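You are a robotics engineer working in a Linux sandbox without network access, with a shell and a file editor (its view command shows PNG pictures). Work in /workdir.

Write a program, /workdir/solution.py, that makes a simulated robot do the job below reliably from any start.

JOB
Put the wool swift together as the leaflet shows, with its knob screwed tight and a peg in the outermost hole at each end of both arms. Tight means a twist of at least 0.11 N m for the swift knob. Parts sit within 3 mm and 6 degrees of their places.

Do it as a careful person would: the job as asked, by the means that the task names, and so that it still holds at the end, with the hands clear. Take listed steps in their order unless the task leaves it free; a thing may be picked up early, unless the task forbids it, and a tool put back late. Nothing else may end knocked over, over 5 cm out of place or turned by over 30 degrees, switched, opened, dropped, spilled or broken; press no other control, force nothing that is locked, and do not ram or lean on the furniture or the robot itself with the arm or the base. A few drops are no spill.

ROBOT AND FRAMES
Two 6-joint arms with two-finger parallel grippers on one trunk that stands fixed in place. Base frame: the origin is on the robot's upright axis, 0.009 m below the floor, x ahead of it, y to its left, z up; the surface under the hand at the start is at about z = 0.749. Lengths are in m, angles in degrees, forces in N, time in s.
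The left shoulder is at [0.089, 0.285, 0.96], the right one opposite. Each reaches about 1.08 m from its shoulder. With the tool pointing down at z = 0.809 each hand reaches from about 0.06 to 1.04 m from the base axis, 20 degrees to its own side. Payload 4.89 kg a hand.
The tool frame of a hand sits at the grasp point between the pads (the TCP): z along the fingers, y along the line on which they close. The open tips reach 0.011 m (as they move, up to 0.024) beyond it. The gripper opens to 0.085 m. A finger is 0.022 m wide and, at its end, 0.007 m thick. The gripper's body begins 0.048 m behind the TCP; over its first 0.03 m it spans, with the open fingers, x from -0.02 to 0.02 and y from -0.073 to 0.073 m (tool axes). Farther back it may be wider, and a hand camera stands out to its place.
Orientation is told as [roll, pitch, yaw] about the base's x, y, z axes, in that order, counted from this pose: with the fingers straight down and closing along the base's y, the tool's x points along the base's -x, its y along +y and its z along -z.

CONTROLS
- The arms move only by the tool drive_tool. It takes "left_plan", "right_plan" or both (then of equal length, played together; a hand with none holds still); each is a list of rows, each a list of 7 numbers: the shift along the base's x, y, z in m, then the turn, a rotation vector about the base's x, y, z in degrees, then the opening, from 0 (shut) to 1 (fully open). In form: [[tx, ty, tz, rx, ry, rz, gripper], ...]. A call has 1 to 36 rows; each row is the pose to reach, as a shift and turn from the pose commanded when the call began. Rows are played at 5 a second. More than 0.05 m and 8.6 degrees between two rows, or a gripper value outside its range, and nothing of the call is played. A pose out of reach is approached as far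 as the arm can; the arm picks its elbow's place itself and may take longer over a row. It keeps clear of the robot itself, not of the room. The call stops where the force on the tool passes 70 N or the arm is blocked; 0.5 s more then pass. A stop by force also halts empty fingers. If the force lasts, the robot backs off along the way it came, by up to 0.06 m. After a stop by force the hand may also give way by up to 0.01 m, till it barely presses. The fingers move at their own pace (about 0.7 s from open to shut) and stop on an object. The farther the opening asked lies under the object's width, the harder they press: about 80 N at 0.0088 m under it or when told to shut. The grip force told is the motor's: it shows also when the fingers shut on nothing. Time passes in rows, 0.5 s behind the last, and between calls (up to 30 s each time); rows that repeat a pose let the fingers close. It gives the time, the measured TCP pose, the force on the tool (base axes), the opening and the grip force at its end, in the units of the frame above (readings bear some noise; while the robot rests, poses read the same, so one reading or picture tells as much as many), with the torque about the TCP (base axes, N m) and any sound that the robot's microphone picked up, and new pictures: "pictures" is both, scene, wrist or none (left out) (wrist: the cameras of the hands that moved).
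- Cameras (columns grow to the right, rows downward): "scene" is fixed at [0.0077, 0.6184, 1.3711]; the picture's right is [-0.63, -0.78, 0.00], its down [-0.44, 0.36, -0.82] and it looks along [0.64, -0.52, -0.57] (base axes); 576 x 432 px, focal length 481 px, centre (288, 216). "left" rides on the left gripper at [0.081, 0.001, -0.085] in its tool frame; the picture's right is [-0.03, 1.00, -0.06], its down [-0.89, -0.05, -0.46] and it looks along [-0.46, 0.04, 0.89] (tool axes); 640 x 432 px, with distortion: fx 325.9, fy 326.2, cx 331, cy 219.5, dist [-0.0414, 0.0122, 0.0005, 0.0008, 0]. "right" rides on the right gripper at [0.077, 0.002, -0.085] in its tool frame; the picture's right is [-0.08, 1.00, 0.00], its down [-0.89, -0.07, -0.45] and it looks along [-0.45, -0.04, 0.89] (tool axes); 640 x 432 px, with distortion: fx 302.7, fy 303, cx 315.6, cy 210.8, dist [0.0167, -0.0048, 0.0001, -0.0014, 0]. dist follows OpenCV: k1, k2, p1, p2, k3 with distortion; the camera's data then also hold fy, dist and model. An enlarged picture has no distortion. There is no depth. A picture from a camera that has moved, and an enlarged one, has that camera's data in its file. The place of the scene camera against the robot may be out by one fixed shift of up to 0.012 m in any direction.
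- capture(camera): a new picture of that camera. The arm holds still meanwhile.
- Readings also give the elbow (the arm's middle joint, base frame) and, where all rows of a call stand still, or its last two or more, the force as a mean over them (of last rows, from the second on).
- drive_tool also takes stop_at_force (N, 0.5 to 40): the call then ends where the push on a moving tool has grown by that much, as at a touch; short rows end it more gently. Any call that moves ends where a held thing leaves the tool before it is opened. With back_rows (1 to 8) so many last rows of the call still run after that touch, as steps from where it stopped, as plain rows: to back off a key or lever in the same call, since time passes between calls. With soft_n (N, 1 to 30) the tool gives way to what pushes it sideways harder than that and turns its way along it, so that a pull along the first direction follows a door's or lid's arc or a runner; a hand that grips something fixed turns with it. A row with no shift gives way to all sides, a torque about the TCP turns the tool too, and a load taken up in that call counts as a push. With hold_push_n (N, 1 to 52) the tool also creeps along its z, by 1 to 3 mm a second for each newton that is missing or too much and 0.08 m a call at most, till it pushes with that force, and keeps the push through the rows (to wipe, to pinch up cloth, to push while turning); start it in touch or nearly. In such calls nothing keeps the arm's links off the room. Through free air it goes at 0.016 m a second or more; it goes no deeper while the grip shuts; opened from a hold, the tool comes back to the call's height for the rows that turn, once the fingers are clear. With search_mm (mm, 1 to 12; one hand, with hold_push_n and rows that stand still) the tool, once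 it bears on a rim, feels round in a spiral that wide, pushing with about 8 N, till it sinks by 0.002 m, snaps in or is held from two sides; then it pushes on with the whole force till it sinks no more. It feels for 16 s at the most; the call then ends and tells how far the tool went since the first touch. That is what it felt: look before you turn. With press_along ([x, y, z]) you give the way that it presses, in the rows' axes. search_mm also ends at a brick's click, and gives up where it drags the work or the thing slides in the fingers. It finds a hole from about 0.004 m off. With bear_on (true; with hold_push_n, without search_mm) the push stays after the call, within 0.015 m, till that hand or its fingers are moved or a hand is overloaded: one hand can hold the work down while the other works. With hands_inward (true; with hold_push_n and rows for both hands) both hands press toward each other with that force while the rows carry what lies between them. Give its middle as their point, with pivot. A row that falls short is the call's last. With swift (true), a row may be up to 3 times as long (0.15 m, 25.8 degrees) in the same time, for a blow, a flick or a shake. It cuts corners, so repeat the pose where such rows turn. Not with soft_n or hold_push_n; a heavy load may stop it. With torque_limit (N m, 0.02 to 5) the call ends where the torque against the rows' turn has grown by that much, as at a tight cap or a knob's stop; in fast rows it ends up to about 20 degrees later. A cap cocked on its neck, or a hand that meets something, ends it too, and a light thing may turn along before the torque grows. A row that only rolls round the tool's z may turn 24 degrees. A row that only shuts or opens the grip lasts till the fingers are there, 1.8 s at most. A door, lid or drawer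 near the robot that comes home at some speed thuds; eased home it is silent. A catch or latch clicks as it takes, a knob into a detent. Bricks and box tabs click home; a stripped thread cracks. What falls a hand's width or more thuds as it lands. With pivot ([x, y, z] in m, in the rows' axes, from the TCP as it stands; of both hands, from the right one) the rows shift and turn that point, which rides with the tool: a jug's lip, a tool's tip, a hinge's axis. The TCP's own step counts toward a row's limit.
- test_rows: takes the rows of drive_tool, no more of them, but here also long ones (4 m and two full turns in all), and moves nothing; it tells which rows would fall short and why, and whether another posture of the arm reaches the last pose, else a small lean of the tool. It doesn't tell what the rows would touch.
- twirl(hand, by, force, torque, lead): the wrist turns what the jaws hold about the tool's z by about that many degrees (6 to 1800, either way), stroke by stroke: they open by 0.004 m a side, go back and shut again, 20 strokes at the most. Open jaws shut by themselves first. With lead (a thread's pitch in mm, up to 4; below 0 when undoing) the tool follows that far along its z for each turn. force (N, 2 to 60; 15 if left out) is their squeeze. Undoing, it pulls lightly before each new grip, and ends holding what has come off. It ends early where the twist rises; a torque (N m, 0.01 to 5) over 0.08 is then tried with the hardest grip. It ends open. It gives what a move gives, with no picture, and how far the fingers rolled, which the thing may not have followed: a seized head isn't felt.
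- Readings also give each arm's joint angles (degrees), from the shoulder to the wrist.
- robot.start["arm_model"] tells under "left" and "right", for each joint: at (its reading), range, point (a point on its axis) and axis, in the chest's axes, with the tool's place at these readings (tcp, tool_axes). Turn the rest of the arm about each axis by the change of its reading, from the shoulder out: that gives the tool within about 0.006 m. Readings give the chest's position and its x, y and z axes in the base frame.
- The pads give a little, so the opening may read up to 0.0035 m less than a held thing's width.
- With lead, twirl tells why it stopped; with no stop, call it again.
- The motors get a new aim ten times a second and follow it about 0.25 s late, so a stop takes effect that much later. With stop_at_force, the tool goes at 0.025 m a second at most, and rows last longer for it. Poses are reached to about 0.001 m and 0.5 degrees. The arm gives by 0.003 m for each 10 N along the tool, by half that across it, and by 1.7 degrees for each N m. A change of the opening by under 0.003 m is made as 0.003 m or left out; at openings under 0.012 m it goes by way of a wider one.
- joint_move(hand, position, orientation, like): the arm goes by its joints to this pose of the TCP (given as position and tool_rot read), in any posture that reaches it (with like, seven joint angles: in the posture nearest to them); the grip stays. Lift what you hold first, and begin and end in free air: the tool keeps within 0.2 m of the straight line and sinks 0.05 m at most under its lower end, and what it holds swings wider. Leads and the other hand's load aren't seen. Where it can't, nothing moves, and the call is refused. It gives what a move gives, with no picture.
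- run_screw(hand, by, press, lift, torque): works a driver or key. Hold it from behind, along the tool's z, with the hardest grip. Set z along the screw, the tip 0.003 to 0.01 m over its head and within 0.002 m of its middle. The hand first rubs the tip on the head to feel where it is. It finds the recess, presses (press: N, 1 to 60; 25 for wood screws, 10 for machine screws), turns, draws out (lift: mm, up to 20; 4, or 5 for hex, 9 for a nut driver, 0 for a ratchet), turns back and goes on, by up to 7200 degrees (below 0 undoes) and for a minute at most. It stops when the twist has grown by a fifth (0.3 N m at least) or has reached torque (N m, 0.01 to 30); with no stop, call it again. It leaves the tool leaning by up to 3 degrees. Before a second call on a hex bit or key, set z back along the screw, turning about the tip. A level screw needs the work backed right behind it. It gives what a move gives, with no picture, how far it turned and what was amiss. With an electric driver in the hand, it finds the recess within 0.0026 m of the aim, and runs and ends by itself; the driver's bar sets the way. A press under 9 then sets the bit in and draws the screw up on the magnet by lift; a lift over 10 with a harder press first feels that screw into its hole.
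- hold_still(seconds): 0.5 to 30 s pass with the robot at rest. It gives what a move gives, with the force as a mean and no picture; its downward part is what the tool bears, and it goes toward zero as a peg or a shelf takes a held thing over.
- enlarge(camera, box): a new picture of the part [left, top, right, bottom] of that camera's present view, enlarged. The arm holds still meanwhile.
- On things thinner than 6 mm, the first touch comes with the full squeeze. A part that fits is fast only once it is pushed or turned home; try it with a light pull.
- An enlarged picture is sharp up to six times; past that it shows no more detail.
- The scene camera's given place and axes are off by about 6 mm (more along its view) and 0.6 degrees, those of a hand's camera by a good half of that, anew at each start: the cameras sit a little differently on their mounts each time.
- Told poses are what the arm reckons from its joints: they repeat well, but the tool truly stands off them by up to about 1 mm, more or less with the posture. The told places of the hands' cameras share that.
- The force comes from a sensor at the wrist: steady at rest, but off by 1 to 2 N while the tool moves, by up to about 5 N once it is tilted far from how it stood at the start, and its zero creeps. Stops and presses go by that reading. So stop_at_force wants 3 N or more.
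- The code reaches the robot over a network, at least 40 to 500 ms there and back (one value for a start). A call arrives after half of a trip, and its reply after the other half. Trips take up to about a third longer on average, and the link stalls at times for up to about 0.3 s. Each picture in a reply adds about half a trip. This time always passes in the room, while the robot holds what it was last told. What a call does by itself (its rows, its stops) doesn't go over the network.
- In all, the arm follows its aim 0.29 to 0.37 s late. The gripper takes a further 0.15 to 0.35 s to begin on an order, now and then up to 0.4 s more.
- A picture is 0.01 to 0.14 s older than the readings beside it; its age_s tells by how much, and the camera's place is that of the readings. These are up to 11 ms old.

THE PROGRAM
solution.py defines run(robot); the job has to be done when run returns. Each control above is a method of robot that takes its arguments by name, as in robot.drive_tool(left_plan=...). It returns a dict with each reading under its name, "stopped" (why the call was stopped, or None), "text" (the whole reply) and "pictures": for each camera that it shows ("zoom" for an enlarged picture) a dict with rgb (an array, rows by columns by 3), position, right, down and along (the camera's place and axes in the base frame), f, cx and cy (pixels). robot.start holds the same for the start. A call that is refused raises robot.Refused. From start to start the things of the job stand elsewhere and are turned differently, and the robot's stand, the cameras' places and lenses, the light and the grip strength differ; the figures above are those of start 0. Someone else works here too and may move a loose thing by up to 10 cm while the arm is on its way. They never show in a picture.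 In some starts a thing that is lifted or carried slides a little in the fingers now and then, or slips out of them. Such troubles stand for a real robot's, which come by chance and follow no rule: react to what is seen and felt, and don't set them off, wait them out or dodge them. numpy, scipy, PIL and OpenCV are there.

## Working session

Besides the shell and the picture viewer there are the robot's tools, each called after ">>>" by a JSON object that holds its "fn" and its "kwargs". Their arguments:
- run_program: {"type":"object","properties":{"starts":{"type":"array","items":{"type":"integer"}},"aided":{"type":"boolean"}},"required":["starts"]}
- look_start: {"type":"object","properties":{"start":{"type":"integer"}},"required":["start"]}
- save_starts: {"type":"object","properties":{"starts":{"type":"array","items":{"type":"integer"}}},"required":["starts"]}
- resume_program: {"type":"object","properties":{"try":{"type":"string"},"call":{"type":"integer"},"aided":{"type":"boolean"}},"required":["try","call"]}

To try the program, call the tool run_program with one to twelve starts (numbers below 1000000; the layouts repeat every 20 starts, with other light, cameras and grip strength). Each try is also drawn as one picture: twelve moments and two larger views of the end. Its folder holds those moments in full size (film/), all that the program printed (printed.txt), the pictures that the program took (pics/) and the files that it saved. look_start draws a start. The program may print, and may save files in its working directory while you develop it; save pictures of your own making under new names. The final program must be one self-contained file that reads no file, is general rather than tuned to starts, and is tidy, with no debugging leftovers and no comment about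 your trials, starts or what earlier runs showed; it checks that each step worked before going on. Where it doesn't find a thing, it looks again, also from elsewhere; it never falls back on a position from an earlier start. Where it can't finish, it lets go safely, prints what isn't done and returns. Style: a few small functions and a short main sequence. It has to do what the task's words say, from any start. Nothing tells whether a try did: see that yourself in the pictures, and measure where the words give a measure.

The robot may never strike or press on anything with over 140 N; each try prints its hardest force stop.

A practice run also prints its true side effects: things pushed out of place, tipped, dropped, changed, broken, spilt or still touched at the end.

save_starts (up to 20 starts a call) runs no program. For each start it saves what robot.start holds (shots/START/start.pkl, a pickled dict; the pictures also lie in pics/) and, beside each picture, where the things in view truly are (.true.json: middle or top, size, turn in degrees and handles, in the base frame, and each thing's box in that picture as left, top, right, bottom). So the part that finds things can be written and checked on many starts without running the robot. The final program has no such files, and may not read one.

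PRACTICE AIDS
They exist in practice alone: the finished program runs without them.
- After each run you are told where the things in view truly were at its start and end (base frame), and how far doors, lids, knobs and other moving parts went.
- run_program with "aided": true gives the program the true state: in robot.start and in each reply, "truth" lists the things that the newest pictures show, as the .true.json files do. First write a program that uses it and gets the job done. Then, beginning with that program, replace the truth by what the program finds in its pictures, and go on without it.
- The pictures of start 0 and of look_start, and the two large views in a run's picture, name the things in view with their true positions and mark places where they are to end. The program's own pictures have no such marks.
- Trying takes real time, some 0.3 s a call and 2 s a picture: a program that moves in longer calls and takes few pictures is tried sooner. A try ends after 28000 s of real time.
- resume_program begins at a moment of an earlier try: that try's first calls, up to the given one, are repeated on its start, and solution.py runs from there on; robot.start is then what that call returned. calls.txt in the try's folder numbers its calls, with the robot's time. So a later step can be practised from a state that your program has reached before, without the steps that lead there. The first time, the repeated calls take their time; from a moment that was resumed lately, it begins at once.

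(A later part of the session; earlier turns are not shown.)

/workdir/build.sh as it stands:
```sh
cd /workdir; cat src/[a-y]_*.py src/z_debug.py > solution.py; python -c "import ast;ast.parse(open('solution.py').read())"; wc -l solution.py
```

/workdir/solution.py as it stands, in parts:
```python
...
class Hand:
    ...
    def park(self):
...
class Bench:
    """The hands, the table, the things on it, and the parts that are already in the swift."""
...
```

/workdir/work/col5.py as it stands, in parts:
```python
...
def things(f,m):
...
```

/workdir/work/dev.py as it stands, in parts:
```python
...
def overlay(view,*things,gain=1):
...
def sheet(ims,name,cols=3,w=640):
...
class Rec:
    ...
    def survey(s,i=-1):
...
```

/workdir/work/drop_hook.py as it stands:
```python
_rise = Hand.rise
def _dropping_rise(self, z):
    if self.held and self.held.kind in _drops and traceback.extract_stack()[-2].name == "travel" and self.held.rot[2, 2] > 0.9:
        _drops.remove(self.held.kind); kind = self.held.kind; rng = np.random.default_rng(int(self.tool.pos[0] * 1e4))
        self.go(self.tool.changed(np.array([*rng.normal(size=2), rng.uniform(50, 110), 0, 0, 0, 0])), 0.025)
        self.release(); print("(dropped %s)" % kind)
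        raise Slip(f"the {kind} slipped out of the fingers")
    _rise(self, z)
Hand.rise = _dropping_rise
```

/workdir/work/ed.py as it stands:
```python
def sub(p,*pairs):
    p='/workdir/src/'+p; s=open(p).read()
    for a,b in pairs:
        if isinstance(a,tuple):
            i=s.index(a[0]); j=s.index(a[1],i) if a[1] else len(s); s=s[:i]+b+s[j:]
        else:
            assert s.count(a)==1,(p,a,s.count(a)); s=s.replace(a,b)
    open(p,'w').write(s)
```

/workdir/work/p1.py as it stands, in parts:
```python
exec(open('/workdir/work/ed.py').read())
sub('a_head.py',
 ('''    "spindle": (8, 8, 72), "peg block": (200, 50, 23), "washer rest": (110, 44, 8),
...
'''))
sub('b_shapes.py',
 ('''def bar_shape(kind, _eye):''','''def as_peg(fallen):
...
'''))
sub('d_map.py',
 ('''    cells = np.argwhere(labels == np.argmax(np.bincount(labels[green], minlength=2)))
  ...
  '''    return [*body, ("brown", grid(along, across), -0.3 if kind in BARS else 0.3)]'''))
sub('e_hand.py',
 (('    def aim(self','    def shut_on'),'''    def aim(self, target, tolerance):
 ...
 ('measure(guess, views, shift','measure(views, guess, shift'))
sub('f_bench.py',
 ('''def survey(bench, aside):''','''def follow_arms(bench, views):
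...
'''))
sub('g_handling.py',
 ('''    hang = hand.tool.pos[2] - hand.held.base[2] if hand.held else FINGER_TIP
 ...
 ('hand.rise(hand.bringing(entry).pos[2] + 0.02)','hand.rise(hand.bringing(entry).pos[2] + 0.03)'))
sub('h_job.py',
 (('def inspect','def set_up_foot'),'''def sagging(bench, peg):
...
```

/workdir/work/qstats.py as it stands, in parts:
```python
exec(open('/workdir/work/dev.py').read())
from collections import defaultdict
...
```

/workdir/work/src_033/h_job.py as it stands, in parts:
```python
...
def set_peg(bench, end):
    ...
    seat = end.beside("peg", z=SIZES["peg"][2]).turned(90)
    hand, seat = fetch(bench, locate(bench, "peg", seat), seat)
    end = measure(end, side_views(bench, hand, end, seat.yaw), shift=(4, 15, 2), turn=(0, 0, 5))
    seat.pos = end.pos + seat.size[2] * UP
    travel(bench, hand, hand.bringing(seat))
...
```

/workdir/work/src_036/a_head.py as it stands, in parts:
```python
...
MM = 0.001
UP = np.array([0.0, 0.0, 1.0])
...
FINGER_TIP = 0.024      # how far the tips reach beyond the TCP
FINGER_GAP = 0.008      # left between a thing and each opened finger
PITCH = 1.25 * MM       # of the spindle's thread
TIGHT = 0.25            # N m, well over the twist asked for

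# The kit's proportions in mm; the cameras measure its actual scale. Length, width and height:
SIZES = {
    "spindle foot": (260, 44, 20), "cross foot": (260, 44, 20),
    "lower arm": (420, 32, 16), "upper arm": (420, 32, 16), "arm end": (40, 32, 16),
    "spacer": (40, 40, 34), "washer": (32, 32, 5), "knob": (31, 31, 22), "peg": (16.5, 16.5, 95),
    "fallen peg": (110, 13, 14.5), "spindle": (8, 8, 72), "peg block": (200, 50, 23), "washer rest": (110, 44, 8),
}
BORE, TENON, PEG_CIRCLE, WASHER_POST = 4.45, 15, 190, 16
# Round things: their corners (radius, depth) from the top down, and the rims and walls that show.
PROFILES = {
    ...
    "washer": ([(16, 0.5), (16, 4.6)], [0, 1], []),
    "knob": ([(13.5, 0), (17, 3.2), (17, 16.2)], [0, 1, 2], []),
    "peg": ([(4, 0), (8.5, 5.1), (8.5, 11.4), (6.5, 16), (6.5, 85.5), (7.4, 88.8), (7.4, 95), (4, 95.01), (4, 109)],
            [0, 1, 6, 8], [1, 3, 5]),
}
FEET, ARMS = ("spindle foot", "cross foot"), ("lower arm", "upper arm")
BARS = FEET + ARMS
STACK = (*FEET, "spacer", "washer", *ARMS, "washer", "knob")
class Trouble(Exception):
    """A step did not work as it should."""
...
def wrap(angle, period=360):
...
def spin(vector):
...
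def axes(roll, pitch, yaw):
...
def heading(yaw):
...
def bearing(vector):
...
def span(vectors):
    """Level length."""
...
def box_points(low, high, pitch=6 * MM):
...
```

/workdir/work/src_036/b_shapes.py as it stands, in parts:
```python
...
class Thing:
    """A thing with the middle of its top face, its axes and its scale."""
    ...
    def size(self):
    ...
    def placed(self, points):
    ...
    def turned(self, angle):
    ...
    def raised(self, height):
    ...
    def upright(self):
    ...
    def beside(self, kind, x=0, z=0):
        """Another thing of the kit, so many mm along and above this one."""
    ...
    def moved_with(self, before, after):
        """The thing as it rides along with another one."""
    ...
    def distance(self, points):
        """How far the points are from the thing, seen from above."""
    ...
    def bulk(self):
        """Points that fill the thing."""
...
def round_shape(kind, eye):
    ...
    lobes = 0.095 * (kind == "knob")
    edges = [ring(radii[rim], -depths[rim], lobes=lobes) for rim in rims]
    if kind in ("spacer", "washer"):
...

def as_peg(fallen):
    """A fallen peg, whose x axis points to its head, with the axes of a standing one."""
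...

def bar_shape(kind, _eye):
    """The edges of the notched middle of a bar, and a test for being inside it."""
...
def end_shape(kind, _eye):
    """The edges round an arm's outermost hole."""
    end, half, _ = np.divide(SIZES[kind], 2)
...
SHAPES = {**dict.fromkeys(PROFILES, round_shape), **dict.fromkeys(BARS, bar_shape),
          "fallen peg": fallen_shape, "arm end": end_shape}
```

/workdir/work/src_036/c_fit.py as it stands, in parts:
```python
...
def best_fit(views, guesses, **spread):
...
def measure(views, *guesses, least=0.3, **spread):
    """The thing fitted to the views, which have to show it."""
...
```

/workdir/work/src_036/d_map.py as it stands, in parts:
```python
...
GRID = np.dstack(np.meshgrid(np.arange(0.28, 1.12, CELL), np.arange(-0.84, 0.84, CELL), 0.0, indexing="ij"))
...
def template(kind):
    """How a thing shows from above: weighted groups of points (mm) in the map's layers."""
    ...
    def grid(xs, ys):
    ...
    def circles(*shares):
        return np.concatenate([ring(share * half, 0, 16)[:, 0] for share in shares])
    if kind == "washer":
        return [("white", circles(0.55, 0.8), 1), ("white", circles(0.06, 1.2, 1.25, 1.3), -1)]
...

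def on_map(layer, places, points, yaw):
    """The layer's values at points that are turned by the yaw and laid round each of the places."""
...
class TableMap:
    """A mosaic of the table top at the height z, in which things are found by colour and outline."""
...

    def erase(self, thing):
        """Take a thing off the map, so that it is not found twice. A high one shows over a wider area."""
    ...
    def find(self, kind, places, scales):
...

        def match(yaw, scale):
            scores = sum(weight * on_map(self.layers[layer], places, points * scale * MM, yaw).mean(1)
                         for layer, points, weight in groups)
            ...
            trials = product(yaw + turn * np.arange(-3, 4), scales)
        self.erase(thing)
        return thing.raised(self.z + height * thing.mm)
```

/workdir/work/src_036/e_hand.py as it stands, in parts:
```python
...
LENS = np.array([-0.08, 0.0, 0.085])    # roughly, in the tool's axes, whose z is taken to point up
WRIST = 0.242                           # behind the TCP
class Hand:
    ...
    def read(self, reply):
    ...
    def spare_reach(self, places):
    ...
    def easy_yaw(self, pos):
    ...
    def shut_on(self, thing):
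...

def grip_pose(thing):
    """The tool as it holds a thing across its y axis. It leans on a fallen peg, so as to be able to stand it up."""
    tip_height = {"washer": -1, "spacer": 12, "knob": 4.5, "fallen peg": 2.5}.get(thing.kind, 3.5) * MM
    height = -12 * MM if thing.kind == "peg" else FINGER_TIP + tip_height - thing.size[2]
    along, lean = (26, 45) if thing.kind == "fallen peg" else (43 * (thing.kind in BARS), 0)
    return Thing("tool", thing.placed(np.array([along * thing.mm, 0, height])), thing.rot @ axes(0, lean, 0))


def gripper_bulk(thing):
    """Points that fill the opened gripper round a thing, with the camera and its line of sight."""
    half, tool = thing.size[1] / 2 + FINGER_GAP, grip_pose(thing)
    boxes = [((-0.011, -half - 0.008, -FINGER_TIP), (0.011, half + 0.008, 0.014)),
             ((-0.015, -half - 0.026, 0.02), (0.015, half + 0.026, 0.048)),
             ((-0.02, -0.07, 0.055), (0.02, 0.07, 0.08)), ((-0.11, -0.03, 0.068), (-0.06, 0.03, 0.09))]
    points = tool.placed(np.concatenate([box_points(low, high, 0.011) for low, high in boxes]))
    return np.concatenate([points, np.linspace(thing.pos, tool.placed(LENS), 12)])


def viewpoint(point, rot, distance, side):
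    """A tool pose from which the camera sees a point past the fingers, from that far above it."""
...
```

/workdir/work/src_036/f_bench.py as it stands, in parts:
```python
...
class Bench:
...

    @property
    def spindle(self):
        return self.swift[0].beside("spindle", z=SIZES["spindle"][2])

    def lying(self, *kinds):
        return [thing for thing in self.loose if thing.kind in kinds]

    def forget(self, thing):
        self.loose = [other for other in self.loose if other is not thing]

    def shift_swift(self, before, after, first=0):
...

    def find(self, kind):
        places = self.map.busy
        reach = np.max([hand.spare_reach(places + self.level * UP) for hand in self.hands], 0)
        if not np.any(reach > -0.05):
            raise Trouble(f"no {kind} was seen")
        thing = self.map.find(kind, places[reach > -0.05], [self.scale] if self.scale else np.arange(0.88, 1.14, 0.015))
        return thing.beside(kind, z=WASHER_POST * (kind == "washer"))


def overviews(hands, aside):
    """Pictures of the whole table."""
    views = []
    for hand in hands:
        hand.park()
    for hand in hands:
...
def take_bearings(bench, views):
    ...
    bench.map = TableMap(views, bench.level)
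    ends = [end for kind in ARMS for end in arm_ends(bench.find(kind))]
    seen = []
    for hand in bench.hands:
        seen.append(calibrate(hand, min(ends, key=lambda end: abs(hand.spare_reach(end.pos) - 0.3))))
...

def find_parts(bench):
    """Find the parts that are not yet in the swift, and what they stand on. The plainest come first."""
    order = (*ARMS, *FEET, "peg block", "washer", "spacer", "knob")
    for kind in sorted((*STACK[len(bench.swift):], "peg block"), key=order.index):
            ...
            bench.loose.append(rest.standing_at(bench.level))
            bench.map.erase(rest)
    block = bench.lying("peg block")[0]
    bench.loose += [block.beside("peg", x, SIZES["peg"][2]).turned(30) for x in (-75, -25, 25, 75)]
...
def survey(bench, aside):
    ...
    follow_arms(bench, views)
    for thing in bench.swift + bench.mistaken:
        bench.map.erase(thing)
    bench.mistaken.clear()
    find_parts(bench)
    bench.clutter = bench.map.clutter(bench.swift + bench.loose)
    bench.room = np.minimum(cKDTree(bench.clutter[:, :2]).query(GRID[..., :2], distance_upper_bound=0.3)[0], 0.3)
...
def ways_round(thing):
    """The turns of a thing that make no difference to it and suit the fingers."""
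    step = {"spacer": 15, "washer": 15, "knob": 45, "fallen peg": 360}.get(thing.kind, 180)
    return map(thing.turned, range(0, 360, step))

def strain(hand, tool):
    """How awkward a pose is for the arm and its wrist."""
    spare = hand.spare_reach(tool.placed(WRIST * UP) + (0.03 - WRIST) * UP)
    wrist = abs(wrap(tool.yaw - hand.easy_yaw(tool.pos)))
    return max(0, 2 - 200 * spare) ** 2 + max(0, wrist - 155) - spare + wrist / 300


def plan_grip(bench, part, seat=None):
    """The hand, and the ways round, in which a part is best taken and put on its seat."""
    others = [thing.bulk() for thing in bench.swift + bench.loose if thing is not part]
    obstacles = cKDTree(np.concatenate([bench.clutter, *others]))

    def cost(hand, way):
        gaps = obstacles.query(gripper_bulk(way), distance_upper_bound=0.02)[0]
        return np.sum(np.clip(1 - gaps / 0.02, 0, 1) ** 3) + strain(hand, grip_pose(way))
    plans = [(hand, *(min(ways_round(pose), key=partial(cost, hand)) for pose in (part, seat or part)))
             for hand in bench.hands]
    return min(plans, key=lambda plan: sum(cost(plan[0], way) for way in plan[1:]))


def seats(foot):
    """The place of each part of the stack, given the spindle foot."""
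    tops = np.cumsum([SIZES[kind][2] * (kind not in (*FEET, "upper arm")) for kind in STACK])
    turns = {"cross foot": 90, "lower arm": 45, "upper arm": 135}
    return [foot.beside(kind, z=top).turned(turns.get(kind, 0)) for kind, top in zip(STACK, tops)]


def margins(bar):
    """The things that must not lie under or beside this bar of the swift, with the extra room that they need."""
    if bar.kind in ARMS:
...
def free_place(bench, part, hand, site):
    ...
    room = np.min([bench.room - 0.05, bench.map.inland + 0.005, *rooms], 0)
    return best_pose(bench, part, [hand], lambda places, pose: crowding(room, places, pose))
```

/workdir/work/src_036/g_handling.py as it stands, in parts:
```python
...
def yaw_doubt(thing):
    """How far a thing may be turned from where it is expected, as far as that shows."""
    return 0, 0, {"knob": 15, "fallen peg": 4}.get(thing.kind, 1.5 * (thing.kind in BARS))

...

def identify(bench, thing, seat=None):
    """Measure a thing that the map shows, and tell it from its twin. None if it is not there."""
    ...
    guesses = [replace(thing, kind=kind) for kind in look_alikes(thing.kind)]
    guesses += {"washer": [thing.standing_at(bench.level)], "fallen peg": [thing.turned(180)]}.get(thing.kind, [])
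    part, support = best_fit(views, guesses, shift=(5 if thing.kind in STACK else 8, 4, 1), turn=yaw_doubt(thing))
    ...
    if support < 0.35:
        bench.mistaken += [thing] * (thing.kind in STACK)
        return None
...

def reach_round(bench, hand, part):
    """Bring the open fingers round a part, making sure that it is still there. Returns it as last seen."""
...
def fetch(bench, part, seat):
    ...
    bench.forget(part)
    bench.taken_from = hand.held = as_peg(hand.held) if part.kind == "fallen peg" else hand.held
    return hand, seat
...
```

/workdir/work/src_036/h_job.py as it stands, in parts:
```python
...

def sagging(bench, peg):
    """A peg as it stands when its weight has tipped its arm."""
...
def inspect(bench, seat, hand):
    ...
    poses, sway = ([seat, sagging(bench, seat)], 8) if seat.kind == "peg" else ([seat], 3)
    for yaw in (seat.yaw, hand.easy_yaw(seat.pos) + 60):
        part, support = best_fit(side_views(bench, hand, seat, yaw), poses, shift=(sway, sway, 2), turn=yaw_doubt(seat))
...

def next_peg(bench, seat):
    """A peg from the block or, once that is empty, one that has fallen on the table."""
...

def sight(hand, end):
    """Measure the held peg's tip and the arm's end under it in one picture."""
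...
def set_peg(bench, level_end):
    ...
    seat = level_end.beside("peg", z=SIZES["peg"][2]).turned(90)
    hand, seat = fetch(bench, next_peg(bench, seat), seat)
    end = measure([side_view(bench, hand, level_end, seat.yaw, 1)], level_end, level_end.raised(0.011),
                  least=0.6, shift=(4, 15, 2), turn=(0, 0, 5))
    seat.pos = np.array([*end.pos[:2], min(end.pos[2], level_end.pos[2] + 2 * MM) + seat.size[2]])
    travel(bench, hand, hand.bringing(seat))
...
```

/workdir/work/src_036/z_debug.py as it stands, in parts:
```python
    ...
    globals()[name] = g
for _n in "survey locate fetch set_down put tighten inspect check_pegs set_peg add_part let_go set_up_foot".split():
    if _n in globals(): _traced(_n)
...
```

View /workdir/work/o.png

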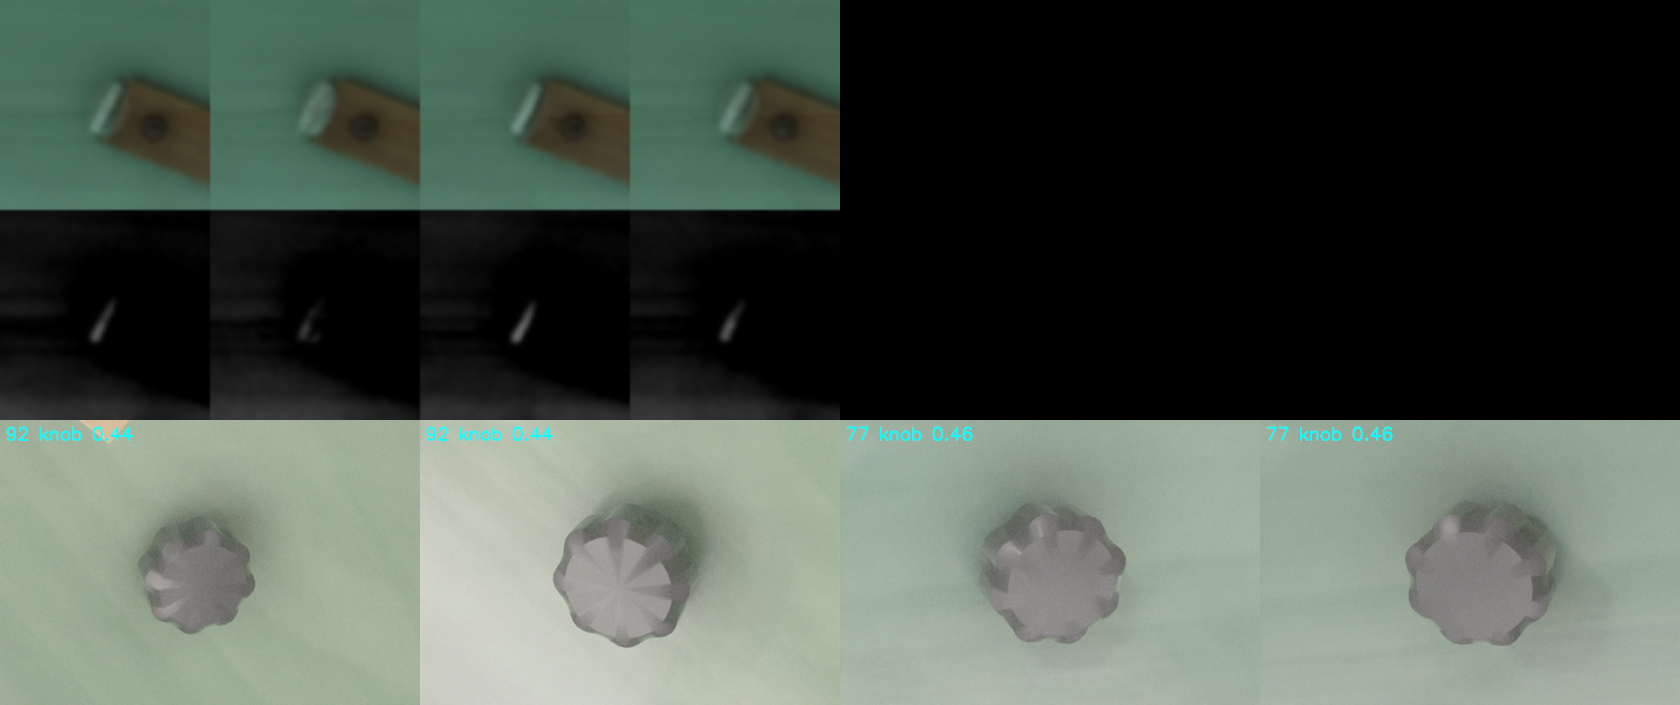

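```bash
cd /workdir && cat > /tmp/e.py <<'E'
exec(open('/workdir/work/ed.py').read())
sub('a_head.py',
 (('SIZES = {','BORE, TENON'),'''SIZES = {
    "spindle foot": (260, 44, 20), "cross foot": (260, 44, 20), "spindle": (8, 8, 72),
    "lower arm": (420, 32, 16), "upper arm": (420, 32, 16), "arm end": (40, 32, 16),
    "peg block": (200, 50, 23), "block end": (50, 50, 23), "washer rest": (110, 44, 8),
    "spacer": (40, 40, 34), "fallen spacer": (40, 34, 40), "washer": (32, 32, 5), "fallen washer": (32, 6, 25),
    "knob": (31, 31, 22), "fallen knob": (32, 24, 25), "peg": (16, 16, 95), "fallen peg": (110, 13, 15),
}
'''),
 ('''    "knob": ([(13.5, 0), (17, 3.2), (17, 16.2)], [0, 1, 2], []),
''','''    "knob": ([(13.5, 0), (17, 3.2), (17, 16.2), (9, 16.3), (9, 22), (4.3, 22.01)], [0, 1, 2, 4, 5], []),
'''),
 ('FEET, ARMS =','''# The angles from upright at which round parts may come to rest after a fall.
TILTS = {"washer": (0, 25, 50, 90), "spacer": (0, 90), "knob": (0, 90, 180), "peg": (78, 90, 102)}
FEET, ARMS ='''))
sub('b_shapes.py',
 ('''    @property
    def base(self):''','''    @property
    def tilt(self):
        return np.degrees(np.arctan2(span(self.rot[:, 2]), self.rot[2, 2]))

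    @property
    def middle(self):
        return (self.pos + self.base) / 2

    @property
    def base(self):'''),
 ('lobes=lobes) for rim','lobes=lobes * (rim < 3)) for rim'),
 (('def as_peg','def bar_shape'),''),
 ('"fallen peg": fallen_shape, "arm end": end_shape','"arm end": end_shape, "block end": end_shape'),
 ("The edges round an arm's outermost hole.","The edges round the outermost hole of an arm or of the peg block."))
sub('d_map.py',
 (('    if kind == "washer":','def on_map'),'''    colour = {"washer": "white", "knob": "black"}.get(kind.split()[-1], "brown")
    if kind == "washer":
        return [(colour, circles(0.55, 0.8), 1), (colour, circles(0.06, 1.2, 1.25, 1.3), -1)]
    if kind in ("spacer", "knob"):
        return [(colour, circles(0.45, 0.75), 1), (colour, circles(1.45), -1)]
    along, across = np.linspace(-0.95, 0.95, 14) * half, np.array([-0.6, 0, 0.6]) * side
    body = "wood" if colour == "brown" else colour
    return [(body, grid(along, across), 1), (body, grid(along, (-side - 6, side + 6)), -0.7 if body == "wood" else -1.3),
            (body, grid((4 - half, half - 4), across), 0.3), (body, grid((-4 - half, half + 4), across), -0.3),
            (colour, grid(along, across), -0.3 if kind in BARS else 0.3)]


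'''),
 (('    def erase','        def match'),'''    def find(self, kind, places, scales, known=()):
        """The best match for this kind of thing near one of the places, apart from the known things."""
        groups, (length, width, height) = template(kind), SIZES[kind]
        unknown = np.all([thing.distance(GRID) > 0.002 + 0.3 * max(0, thing.pos[2] - self.z - 0.025)
                          for thing in known], 0)
        layers = {name: layer * unknown for name, layer in self.layers.items()}

'''),
 ('on_map(self.layers[layer]','on_map(layers[layer]'),
 ('        self.erase(thing)\n',''))
sub('e_hand.py',
 (('def grip_pose','def viewpoint'),'''def grip_pose(thing):
    """The tool as it holds a thing across its y axis."""
    tip_height = {"washer": -1, "spacer": 12, "knob": 4.5}.get(thing.kind, 3.5) * MM
    height = -12 * MM if thing.kind == "peg" else FINGER_TIP + tip_height - thing.size[2]
    return Thing("tool", thing.placed(np.array([43 * (thing.kind in BARS) * thing.mm, 0, height])), thing.rot)


def gripper_bulk(tool, thing):
    """Points that fill the gripper as it is opened round a thing, the camera with its line of sight, and the wrist."""
    half = thing.size[1] / 2 + FINGER_GAP
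    boxes = [((-0.011, -half - 0.008, -FINGER_TIP), (0.011, half + 0.008, 0.014)),
             ((-0.015, -half - 0.026, 0.02), (0.015, half + 0.026, 0.048)),
             ((-0.02, -0.07, 0.055), (0.02, 0.07, 0.08)), ((-0.11, -0.03, 0.068), (-0.06, 0.03, 0.09)),
             ((-0.038, -0.04, 0.1), (0.038, 0.04, 0.18)), ((-0.08, -0.11, 0.22), (0.08, 0.11, 0.26))]
    points = tool.placed(np.concatenate([box_points(low, high, 0.011) for low, high in boxes]))
    return np.concatenate([points, np.linspace(thing.pos, tool.placed(LENS), 12)])


'''))
sub('f_bench.py',
 (('    def find(self, kind)','def overviews'),'''    def find(self, kind):
        """The best match on the map, in reach, that is neither a known thing nor an earlier mistake."""
        places = self.map.busy
        reach = np.max([hand.spare_reach(places + self.level * UP) for hand in self.hands], 0)
        if not np.any(reach > -0.05):
            raise Trouble(f"no {kind} was seen")
        known = [thing for thing in self.swift + self.loose if thing.kind != "washer rest" or "washer" not in kind]
        known += [thing for thing in self.mistaken if thing.kind == kind]
        scales = [self.scale] if self.scale else np.arange(0.88, 1.14, 0.015)
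        thing = self.map.find(kind, places[reach > -0.05], scales, known)
        return thing.beside(kind, z=WASHER_POST * (kind == "washer"))


'''),
 ('''    ends = [end for kind in ARMS for end in arm_ends(bench.find(kind))]
    seen = []
''','''    bench.loose = []
    for kind in ARMS:
        bench.loose.append(bench.find(kind))
    ends, seen = [end for arm in bench.loose for end in arm_ends(arm)], []
'''),
 ('''            bench.map.erase(rest)
''',''),
 ('''    for thing in bench.swift + bench.mistaken:
        bench.map.erase(thing)
    bench.mistaken.clear()
    find_parts(bench)
''','''    find_parts(bench)
    bench.mistaken.clear()
'''),
 (', "fallen peg": 360',''),
 (('def strain','def seats'),'''def strain(hand, tool):
    """How awkward a pose is for the arm and its wrist. Leaning towards the shoulder brings the forearm low."""
    spare = hand.spare_reach(tool.placed(WRIST * UP) + (0.03 - WRIST) * UP)
    wrist = abs(wrap(tool.yaw - hand.easy_yaw(tool.pos)))
    inward = -tool.rot[:, 2] @ heading(hand.easy_yaw(tool.pos))
    return max(0, 2 - 200 * spare) ** 2 + max(0, wrist - 155) - spare + wrist / 300 + 5 * max(0, inward)


def awkwardness(bench, part):
    """A function that rates a hand's hold on the part, in some pose, by the room round it and the strain."""
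    others = [thing.bulk() for thing in bench.swift + bench.loose if thing is not part]
    obstacles = cKDTree(np.concatenate([bench.clutter, *others]))

    def cost(hand, pose, tool=None):
        tool = tool or grip_pose(pose)
        gaps = obstacles.query(gripper_bulk(tool, pose), distance_upper_bound=0.02)[0]
        return np.sum(np.clip(1 - gaps / 0.02, 0, 1) ** 3) + strain(hand, tool)
    return cost


def plan_grip(bench, part, seat=None):
    """The hand, and the ways round, in which a part is best taken and put on its seat."""
    cost = awkwardness(bench, part)
    plans = [(hand, *(min(ways_round(pose), key=partial(cost, hand)) for pose in (part, seat or part)))
             for hand in bench.hands]
    return min(plans, key=lambda plan: sum(cost(plan[0], way) for way in plan[1:]))


'''),
 ('''    return best_pose(bench, part, [hand], lambda places, pose: crowding(room, places, pose))
''','''    return best_pose(bench, part, [hand], lambda places, pose: crowding(room, places, pose))


def open_place(bench, hand):
    """The place on the table where this hand has most room to lean."""
    places = GRID + bench.level * UP
    rooms = [thing.distance(places) - (thing.pos[2] - bench.level) for thing in bench.loose + bench.swift]
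    rooms += [bench.room - 0.18, bench.map.inland - 0.04, hand.spare_reach(places) - 0.15]
    return places.reshape(-1, 3)[np.argmax(np.min(rooms, 0))]
'''))
sub('g_handling.py',
 ('{"knob": 15, "fallen peg": 4}.get(thing.kind, 1.5 * (thing.kind in BARS))','15 if thing.kind == "knob" else 1.5 * (thing.kind in BARS)'),
 (('    guesses += {"washer"','        bench.mistaken +='),'''    if thing.kind in ("washer", "knob"):
        guesses.append(resting(bench, thing, thing.pos, 180 * (thing.kind == "knob"), 0))
    part, support = best_fit(views, guesses, shift=(5 if thing.kind in STACK else 8, 4, 1), turn=yaw_doubt(thing))
    bench.forget(thing)
    if support < (0.45 if part.kind in ("washer", "spacer") else 0.35) or part.tilt > 90:
'''),
 ('def identify','''def resting(bench, part, place, tilt, yaw):
    """The part as it rests on the table with its middle over a place and its top tilted away from the yaw."""
    part = replace(part, rot=axes(0, -tilt, yaw))
    part = replace(part, pos=part.pos + place - part.middle)
    return part.raised(bench.level - part.bulk()[:, 2].min())


def identify'''),
 ('''    raise Trouble(f"no {kind} was seen")
''','''    for _ in range(2 * (kind in TILTS)):
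        spot = bench.find(f"fallen {kind}")
        hand = plan_grip(bench, spot, bench.lying("peg block")[0] if kind == "peg" else None)[0]
        if part := find_fallen(bench, hand, spot):
            return stand_up(bench, hand, part)
        bench.mistaken.append(spot)
    raise Trouble(f"no {kind} was seen")
'''),
 ('bench.taken_from = hand.held = as_peg(hand.held) if part.kind == "fallen peg" else hand.held','bench.taken_from = hand.held'))
open('/workdir/src/g_zfallen.py','w').write('''

# ---------------------------------------------------------------- fallen parts

def find_fallen(bench, hand, spot):
    """The round part that lies at a spot on the map, whichever way up. None if there is none."""
    views = side_views(bench, hand, spot, hand.easy_yaw(spot.pos))
    part = replace(spot, kind=spot.kind.split()[-1])
    guesses = [resting(bench, part, spot.pos, tilt, spot.yaw + yaw) for tilt in TILTS[part.kind]
               for yaw in range(0, 360, 30 if tilt % 180 and part.kind != "peg" else 180)]
    part, _ = best_fit(views, guesses, shift=(6, 6, 6), turn=np.add((6, 6, 0), yaw_doubt(part)))
    part, support = fit(part, views, shift=(1, 1, 1), turn=np.add((2, 2, 0), yaw_doubt(part)))
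    return part if support > 0.43 else None


def leaning_grips(bench, part, lean):
    """The poses in which the tool can hold a fallen part, leaning so far to its camera's side and the part's top."""
    rot = axes(0, -lean, bearing(part.rot[:, 1]) - 90)
    for along in ((25,) if lean else (25, 0, -25)) if part.kind == "peg" else (0,):
        tool = Thing("tool", part.middle + along * part.mm * part.rot[:, 2] + 0.016 * rot[:, 2], rot)
        yield tool.raised(max(0, bench.level + 2.5 * MM - gripper_bulk(tool, part)[:, 2].min()))


def take_fallen(bench, hand, part, lean):
    """Grip a fallen part across its axis. The finger tips may come down on what it lies on."""
    part = replace(part, rot=axes(0, -part.tilt, bearing(-part.rot[:, 2])))
    tool = min(leaning_grips(bench, part, lean), key=partial(awkwardness(bench, part), hand, part))
    tippy = [thing.bulk() for thing in bench.swift if thing.kind in (*ARMS, "peg")]
    if tippy and cKDTree(np.concatenate(tippy)).query(gripper_bulk(tool, part)[:-12])[0].min() < 0.005:
        raise Trouble(f"the fallen {part.kind} lies too close to the swift")
    hand.opening = part.size[1] + 2 * FINGER_GAP
    travel(bench, hand, tool)
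    descend(hand, tool.raised(0.012))
    if hand.feel_to(tool):
        hand.go(hand.tool.raised(0.004))
    hand.shut_on(part)
    bench.taken_from = hand.held


def tip_over(bench, hand, tilt):
    """Lay the held part down at an open place with this tilt, and see how it has come to rest."""
    cost, place = awkwardness(bench, None), open_place(bench, hand)
    goal = min((resting(bench, hand.held, place, tilt, yaw) for yaw in range(0, 360, 15)), key=lambda pose: sum(
        cost(hand, pose, tool) for tool in (hand.bringing(pose), *leaning_grips(bench, pose, LEAN))))
    travel(bench, hand, hand.bringing(goal))
    hand.feel_to(hand.bringing(goal), step=0.005)
    hand.release()
    return find_fallen(bench, hand, replace(goal, kind=f"fallen {goal.kind}", pos=goal.middle, rot=hand.tool.upright().rot))


def put_in_block(bench, hand):
    """Stand the held peg in a hole at one end of the block."""
    cost, block = awkwardness(bench, None), bench.lying("peg block")[0]

    def seats_in(end):
        return [end.beside("peg", z=SIZES["peg"][2]).turned(angle) for angle in range(0, 360, 15)]

    def rating(seat):
        return cost(hand, seat, hand.bringing(seat))
    end = min((block.turned(angle).beside("block end", 75) for angle in (0, 180)),
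              key=lambda end: min(map(rating, seats_in(end))))
    end = measure(side_views(bench, hand, end, hand.easy_yaw(end.pos)), end, shift=(6, 6, 1), turn=(0, 0, 2))
    set_down(bench, hand, min(seats_in(end), key=rating))
    return identify(bench, bench.loose[-1])


def stand_up(bench, hand, part):
    """Get a fallen part upright. The hand can lean only one way where it lies, so it is moved to an open place."""
    kind = part.kind
    for lean in (0, LEAN, LEAN, LEAN):
        if part and part.tilt > 6:
            take_fallen(bench, hand, part, lean)
            if kind != "peg":
                part = tip_over(bench, hand, max(0, part.tilt - lean - (90 - LEAN)))
            else:
                part = put_in_block(bench, hand) if lean else tip_over(bench, hand, 90)
    if not part or part.tilt > 6:
        raise Trouble(f"the fallen {kind} could not be stood up")
    bench.forget(part)
    bench.loose.append(part.upright())
    return bench.loose[-1]
''')
sub('a_head.py',('TIGHT = 0.25 ','LEAN = 35               # how far a hand on the table can lean to its camera\'s side\nTIGHT = 0.25 '))
sub('h_job.py',
 (('def sagging','    for yaw in (seat.yaw'),'''def seesaw(bench, thing, way):
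    """The poses of a thing on an arm's end as a peg's weight tips that end down (1) or up (-1)."""
    hub = bench.swift[STACK.index("lower arm")]
    axis = way * heading(bearing(thing.pos - hub.pos) + 90)
    return [thing.moved_with(hub, replace(hub, rot=spin(angle * axis) @ hub.rot)) for angle in (0, 1.6, 3.2)]


def inspect(bench, seat, hand):
    """The part that sits on this seat, as measured in close-ups from one side or, failing that, another."""
    poses, sway = (seesaw(bench, seat, 1), 8) if seat.kind == "peg" else ([seat], 3)
'''),
 (('def next_peg','def sight'),'''def find_end(bench, hand, level_end, yaw):
    """An arm's end as it is now. Its height comes from two looks along the arm, between which it may swing."""
    views = side_views(bench, hand, level_end, yaw)
    first, end = (measure([view], *seesaw(bench, level_end, -1), least=0.6, shift=(4, 15, 1), turn=(0, 0, 5))
                  for view in views)
    ways = np.column_stack([views[1].eye - end.pos, views[0].eye - first.pos, end.rot[:, 1]])
    hole = end.pos + ways[:, 0] * np.linalg.solve(ways, first.pos - end.pos)[0]
    slope = np.degrees((hole - level_end.pos)[2] / (PEG_CIRCLE * end.mm))
    return replace(end, pos=hole, rot=axes(0, -slope, end.yaw))


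'''),
 (('    hand, seat = fetch(bench, next_peg','    seat.pos = np.array'),'''    hand, seat = fetch(bench, locate(bench, "peg", seat), seat)
    end = find_end(bench, hand, level_end, seat.yaw)
'''))
sub('z_debug.py',('let_go set_up_foot"','let_go set_up_foot stand_up take_fallen tip_over put_in_block find_fallen"'))
E
python /tmp/e.py && sh build.sh && python work/names.py; grep -n "def template" -A24 src/d_map.py
```

```text
1405 solution.py
undefined set()
unused set() {'_eye', '_'}
long [429, 1123, 1349, 1350, 1358, 1393, 1397, 1403, 1405]
54:def template(kind):
55-    """How a thing shows from above: weighted groups of points (mm) in the map's layers."""
56-    half, side, _ = np.divide(SIZES[kind], 2)
57-
58-    def grid(xs, ys):
59-        return np.array([(x, y, 0) for x in xs for y in ys])
60-
61-    def circles(*shares):
62-        return np.concatenate([ring(share * half, 0, 16)[:, 0] for share in shares])
63-    colour = {"washer": "white", "knob": "black"}.get(kind.split()[-1], "brown")
64-    if kind == "washer":
65-        return [(colour, circles(0.55, 0.8), 1), (colour, circles(0.06, 1.2, 1.25, 1.3), -1)]
66-    if kind in ("spacer", "knob"):
67-        return [(colour, circles(0.45, 0.75), 1), (colour, circles(1.45), -1)]
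68-    along, across = np.linspace(-0.95, 0.95, 14) * half, np.array([-0.6, 0, 0.6]) * side
69-    body = "wood" if colour == "brown" else colour
70-    return [(body, grid(along, across), 1), (body, grid(along, (-side - 6, side + 6)), -0.7 if body == "wood" else -1.3),
71-            (body, grid((4 - half, half - 4), across), 0.3), (body, grid((-4 - half, half + 4), across), -0.3),
72-            (colour, grid(along, across), -0.3 if kind in BARS else 0.3)]
73-
74-
75-def on_map(layer, places, points, yaw):
76-    """The layer's values at points that are turned by the yaw and laid round each of the places."""
77-    cells = ((places - GRID[0, 0]) / CELL)[:, None, 1::-1] + (points @ spin(yaw * UP).T / CELL)[:, 1::-1]
78-    return sample(layer, cells)[..., 0]
```

```bash
cd /workdir && cat > /tmp/a.py <<'E'
exec(open('/workdir/work/dev.py').read())
from types import SimpleNamespace as NS
ims=[]
for run,i,kind in (('036_start5058',95,'washer'),('036_start5012',174,'peg'),('036_start5001',186,'peg'),('036_start5012',161,'peg')):
    R=Rec(run); g,vs,kw,t,q=R.fit(i); st=list(R.r['states'].values())[-1]
    bench=NS(level=st[1]); side_views=lambda *a: vs; t0=time.time()
    _f=fit; qs=[]
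    def fit(*a,**k):
        r=_f(*a,**k); qs.append(round(r[1],2)); global last; last=r[0]; return r
    p=find_fallen(bench,NS(easy_yaw=lambda p:0),replace(g,kind='fallen '+kind)); fit=_f
    print(run,p is not None,last.middle,last.tilt,qs[-1],sorted(qs[:-1])[-5:],'%.0fs'%(time.time()-t0))
    ims+=[overlay(v,last) for v in vs]
sheet(ims,'o',4,420)
R=Rec('036_start5058'); st=list(R.r['states'].values())[-1]
for i in (-8,-6,-4,-2):
    views,z=R.survey(i); m=TableMap(views,z); known=[Thing(*t) for t in st[4]+st[5] if 'washer' not in t[0]]
    for k in range(2):
        t=m.find('fallen washer',m.busy,[st[2]],known); known.append(t); print(t.pos,round(t.yaw),round(m.score,2),end='  ')
    print()
E
python /tmp/a.py
```

```text
036_start5058 True [0.8051 0.3408 0.7639] 88.83523113538499 0.73 [np.float64(0.23), np.float64(0.24), np.float64(0.25), np.float64(0.69), np.float64(0.71)] 7s
036_start5012 True [ 0.6189 -0.4981  0.7591] 101.6962229059196 0.88 [np.float64(0.26), np.float64(0.38), np.float64(0.48), np.float64(0.63), np.float64(0.88)] 2s
036_start5001 False [0.7261 0.4563 0.7561] 97.16298760948813 0.31 [np.float64(0.26), np.float64(0.33), np.float64(0.33), np.float64(0.35), np.float64(0.35)] 2s
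036_start5012 False [0.778  0.1646 0.7491] 88.59047759611815 0.4 [np.float64(0.31), np.float64(0.36), np.float64(0.37), np.float64(0.38), np.float64(0.4)] 2s
[0.8065 0.3386 0.7736] 152 0.28  [ 1.0955 -0.4168  0.7736] 52 0.19  
[ 1.0928 -0.4196  0.7736] 44 0.19  [ 1.0855 -0.4109  0.7736] 40 0.25  
[0.8061 0.3388 0.7736] 152 0.33  [ 1.0989 -0.4061  0.7736] 72 0.16  
[0.8055 0.3374 0.7736] 156 0.25  [ 1.0982 -0.4122  0.7736] 64 0.15  
```

View /workdir/work/o.png

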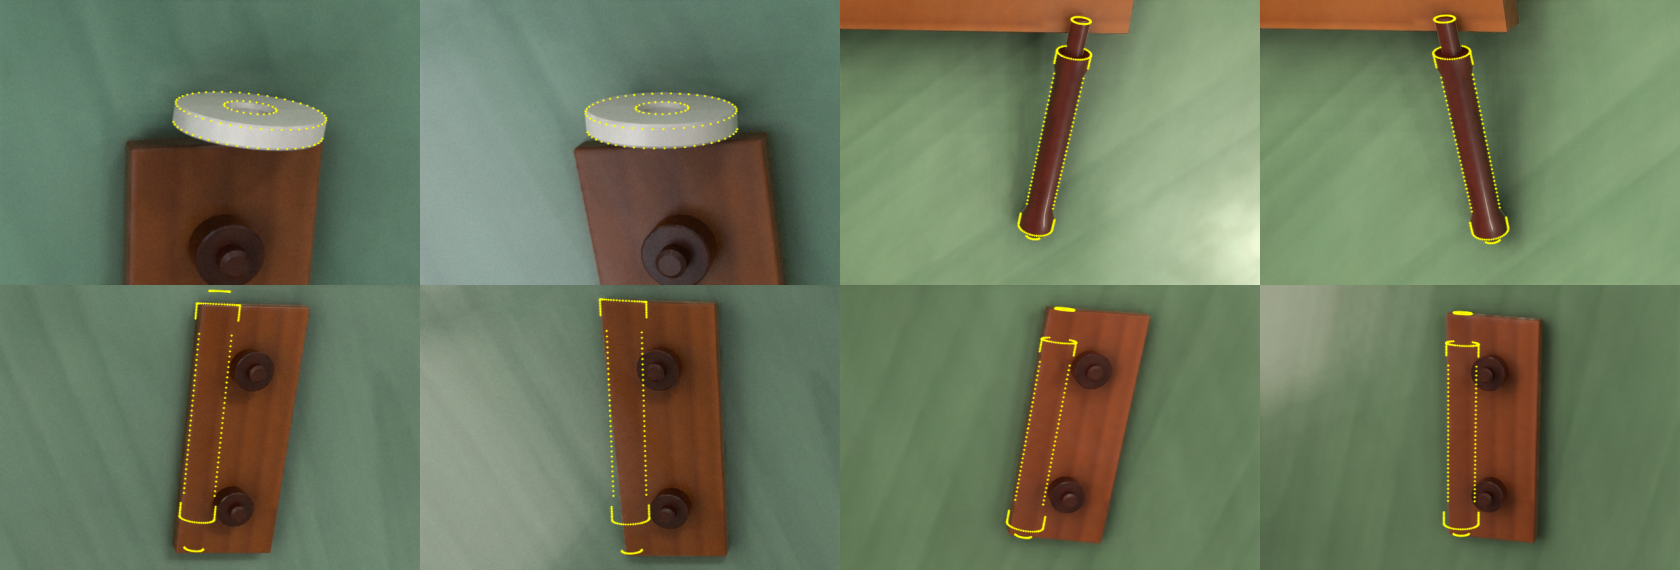

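```bash
cd /workdir && cat > /tmp/e.py <<'E'
exec(open('/workdir/work/ed.py').read())
sub('g_handling.py',(('    for _ in range(2 * (kind in TILTS))','def reach_round'),'''    return recover(bench, kind)


'''))
open('/workdir/src/g_zfallen.py','a').write('''

def recover(bench, kind):
    """Look for a part of this kind that has fallen over, and stand it up."""
    for _ in range(2 * (kind in TILTS)):
        spot = bench.find(f"fallen {kind}")
        hand = plan_grip(bench, spot, bench.lying("peg block")[0] if kind == "peg" else None)[0]
        if part := find_fallen(bench, hand, spot):
            return stand_up(bench, hand, part)
        bench.mistaken.append(spot)
    raise Trouble(f"no {kind} was seen")
''')
E
python /tmp/e.py; cat > work/exp_drop.py <<'E'
def _run(robot):
    bench = Bench(robot); survey(bench, 0); kinds = ("spacer", "knob", "washer")
    _drops.extend(kinds)
    for kind in kinds:
        try:
            part = locate(bench, kind); hand, seat = fetch(bench, part, part); travel(bench, hand, hand.bringing(seat))
        except Trouble as t:
            if "slipped" not in str(t): print(t)
            let_go(bench)
    _drops.clear(); survey(bench, 0.04)
    for kind in kinds:
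        try:
            n = len(bench.lying(kind)); ok = [identify(bench, t) for t in bench.lying(kind)]
            if all(ok): print(kind, "upright"); continue
            p = recover(bench, kind); print(kind, "stood up", bool(identify(bench, p)))
        except Trouble as t: print("!!", t); let_go(bench)
    for hand in bench.hands: hand.park()
_drops = []
E
sh build.sh; cat work/drop_hook.py work/exp_drop.py | sed 's/; print("(dropped %s)" % kind)//' >> solution.py
```

```text
1410 solution.py
```

>>> {"fn": "run_program", "kwargs": {"starts": [5001,5002,5003,5004,5005,5006,5007,5008], "aided": true}}

```text
start 5001: the program ran to its end; ended at 269 s after 154 calls; force stops 0; side effects: sw washer0 was dropped, not set down; picture: runs/039_start5001/film.png
truly, at the start (base frame, m): 
truly, at the end (base frame, m): 
74 sound thud
the right hand was blocked
104 sound thud
spacer upright
knob upright
washer upright
calls 154 real 227 s cpu 32

start 5002: the program ran to its end; ended at 324 s after 156 calls; force stops 0; side effects: sw knob was dropped, not set down; picture: runs/039_start5002/film.png
truly, at the start (base frame, m): 
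truly, at the end (base frame, m): 
91 sound thud
spacer upright
knob upright
washer upright
calls 156 real 246 s cpu 31

start 5003: the program ran to its end; ended at 393 s after 176 calls; force stops 0; side effects: none; picture: runs/039_start5003/film.png
truly, at the start (base frame, m): 
truly, at the end (base frame, m): 
75 sound thud
spacer upright
knob upright
washer stood up True
calls 176 real 310 s cpu 49

start 5004: the program ran to its end; ended at 292 s after 160 calls; force stops 0; side effects: none; picture: runs/039_start5004/film.png
truly, at the start (base frame, m): 
truly, at the end (base frame, m): 
92 sound thud
spacer upright
knob upright
washer upright
calls 160 real 241 s cpu 33

start 5005: the program ran to its end; ended at 289 s after 156 calls; force stops 0; side effects: sw knob was dropped, not set down; picture: runs/039_start5005/film.png
truly, at the start (base frame, m): 
truly, at the end (base frame, m): 
105 sound thud
spacer upright
knob upright
washer upright
calls 156 real 234 s cpu 31

start 5006: the program ran to its end; ended at 389 s after 180 calls; force stops 0; side effects: none; picture: runs/039_start5006/film.png
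truly, at the start (base frame, m): 
truly, at the end (base frame, m): 
75 sound thud
spacer upright
knob stood up True
washer upright
calls 180 real 299 s cpu 41

start 5007: the program ran to its end; ended at 266 s after 154 calls; force stops 0; side effects: sw washer1 was dropped, not set down; picture: runs/039_start5007/film.png
truly, at the start (base frame, m): 
truly, at the end (base frame, m): 
104 sound thud
spacer upright
knob upright
washer upright
calls 154 real 214 s cpu 29

start 5008: the program ran to its end; ended at 278 s after 154 calls; force stops 0; side effects: sw spacer was dropped, not set down; picture: runs/039_start5008/film.png
truly, at the start (base frame, m): 
truly, at the end (base frame, m): 
spacer upright
knob upright
washer upright
calls 154 real 229 s cpu 30
```

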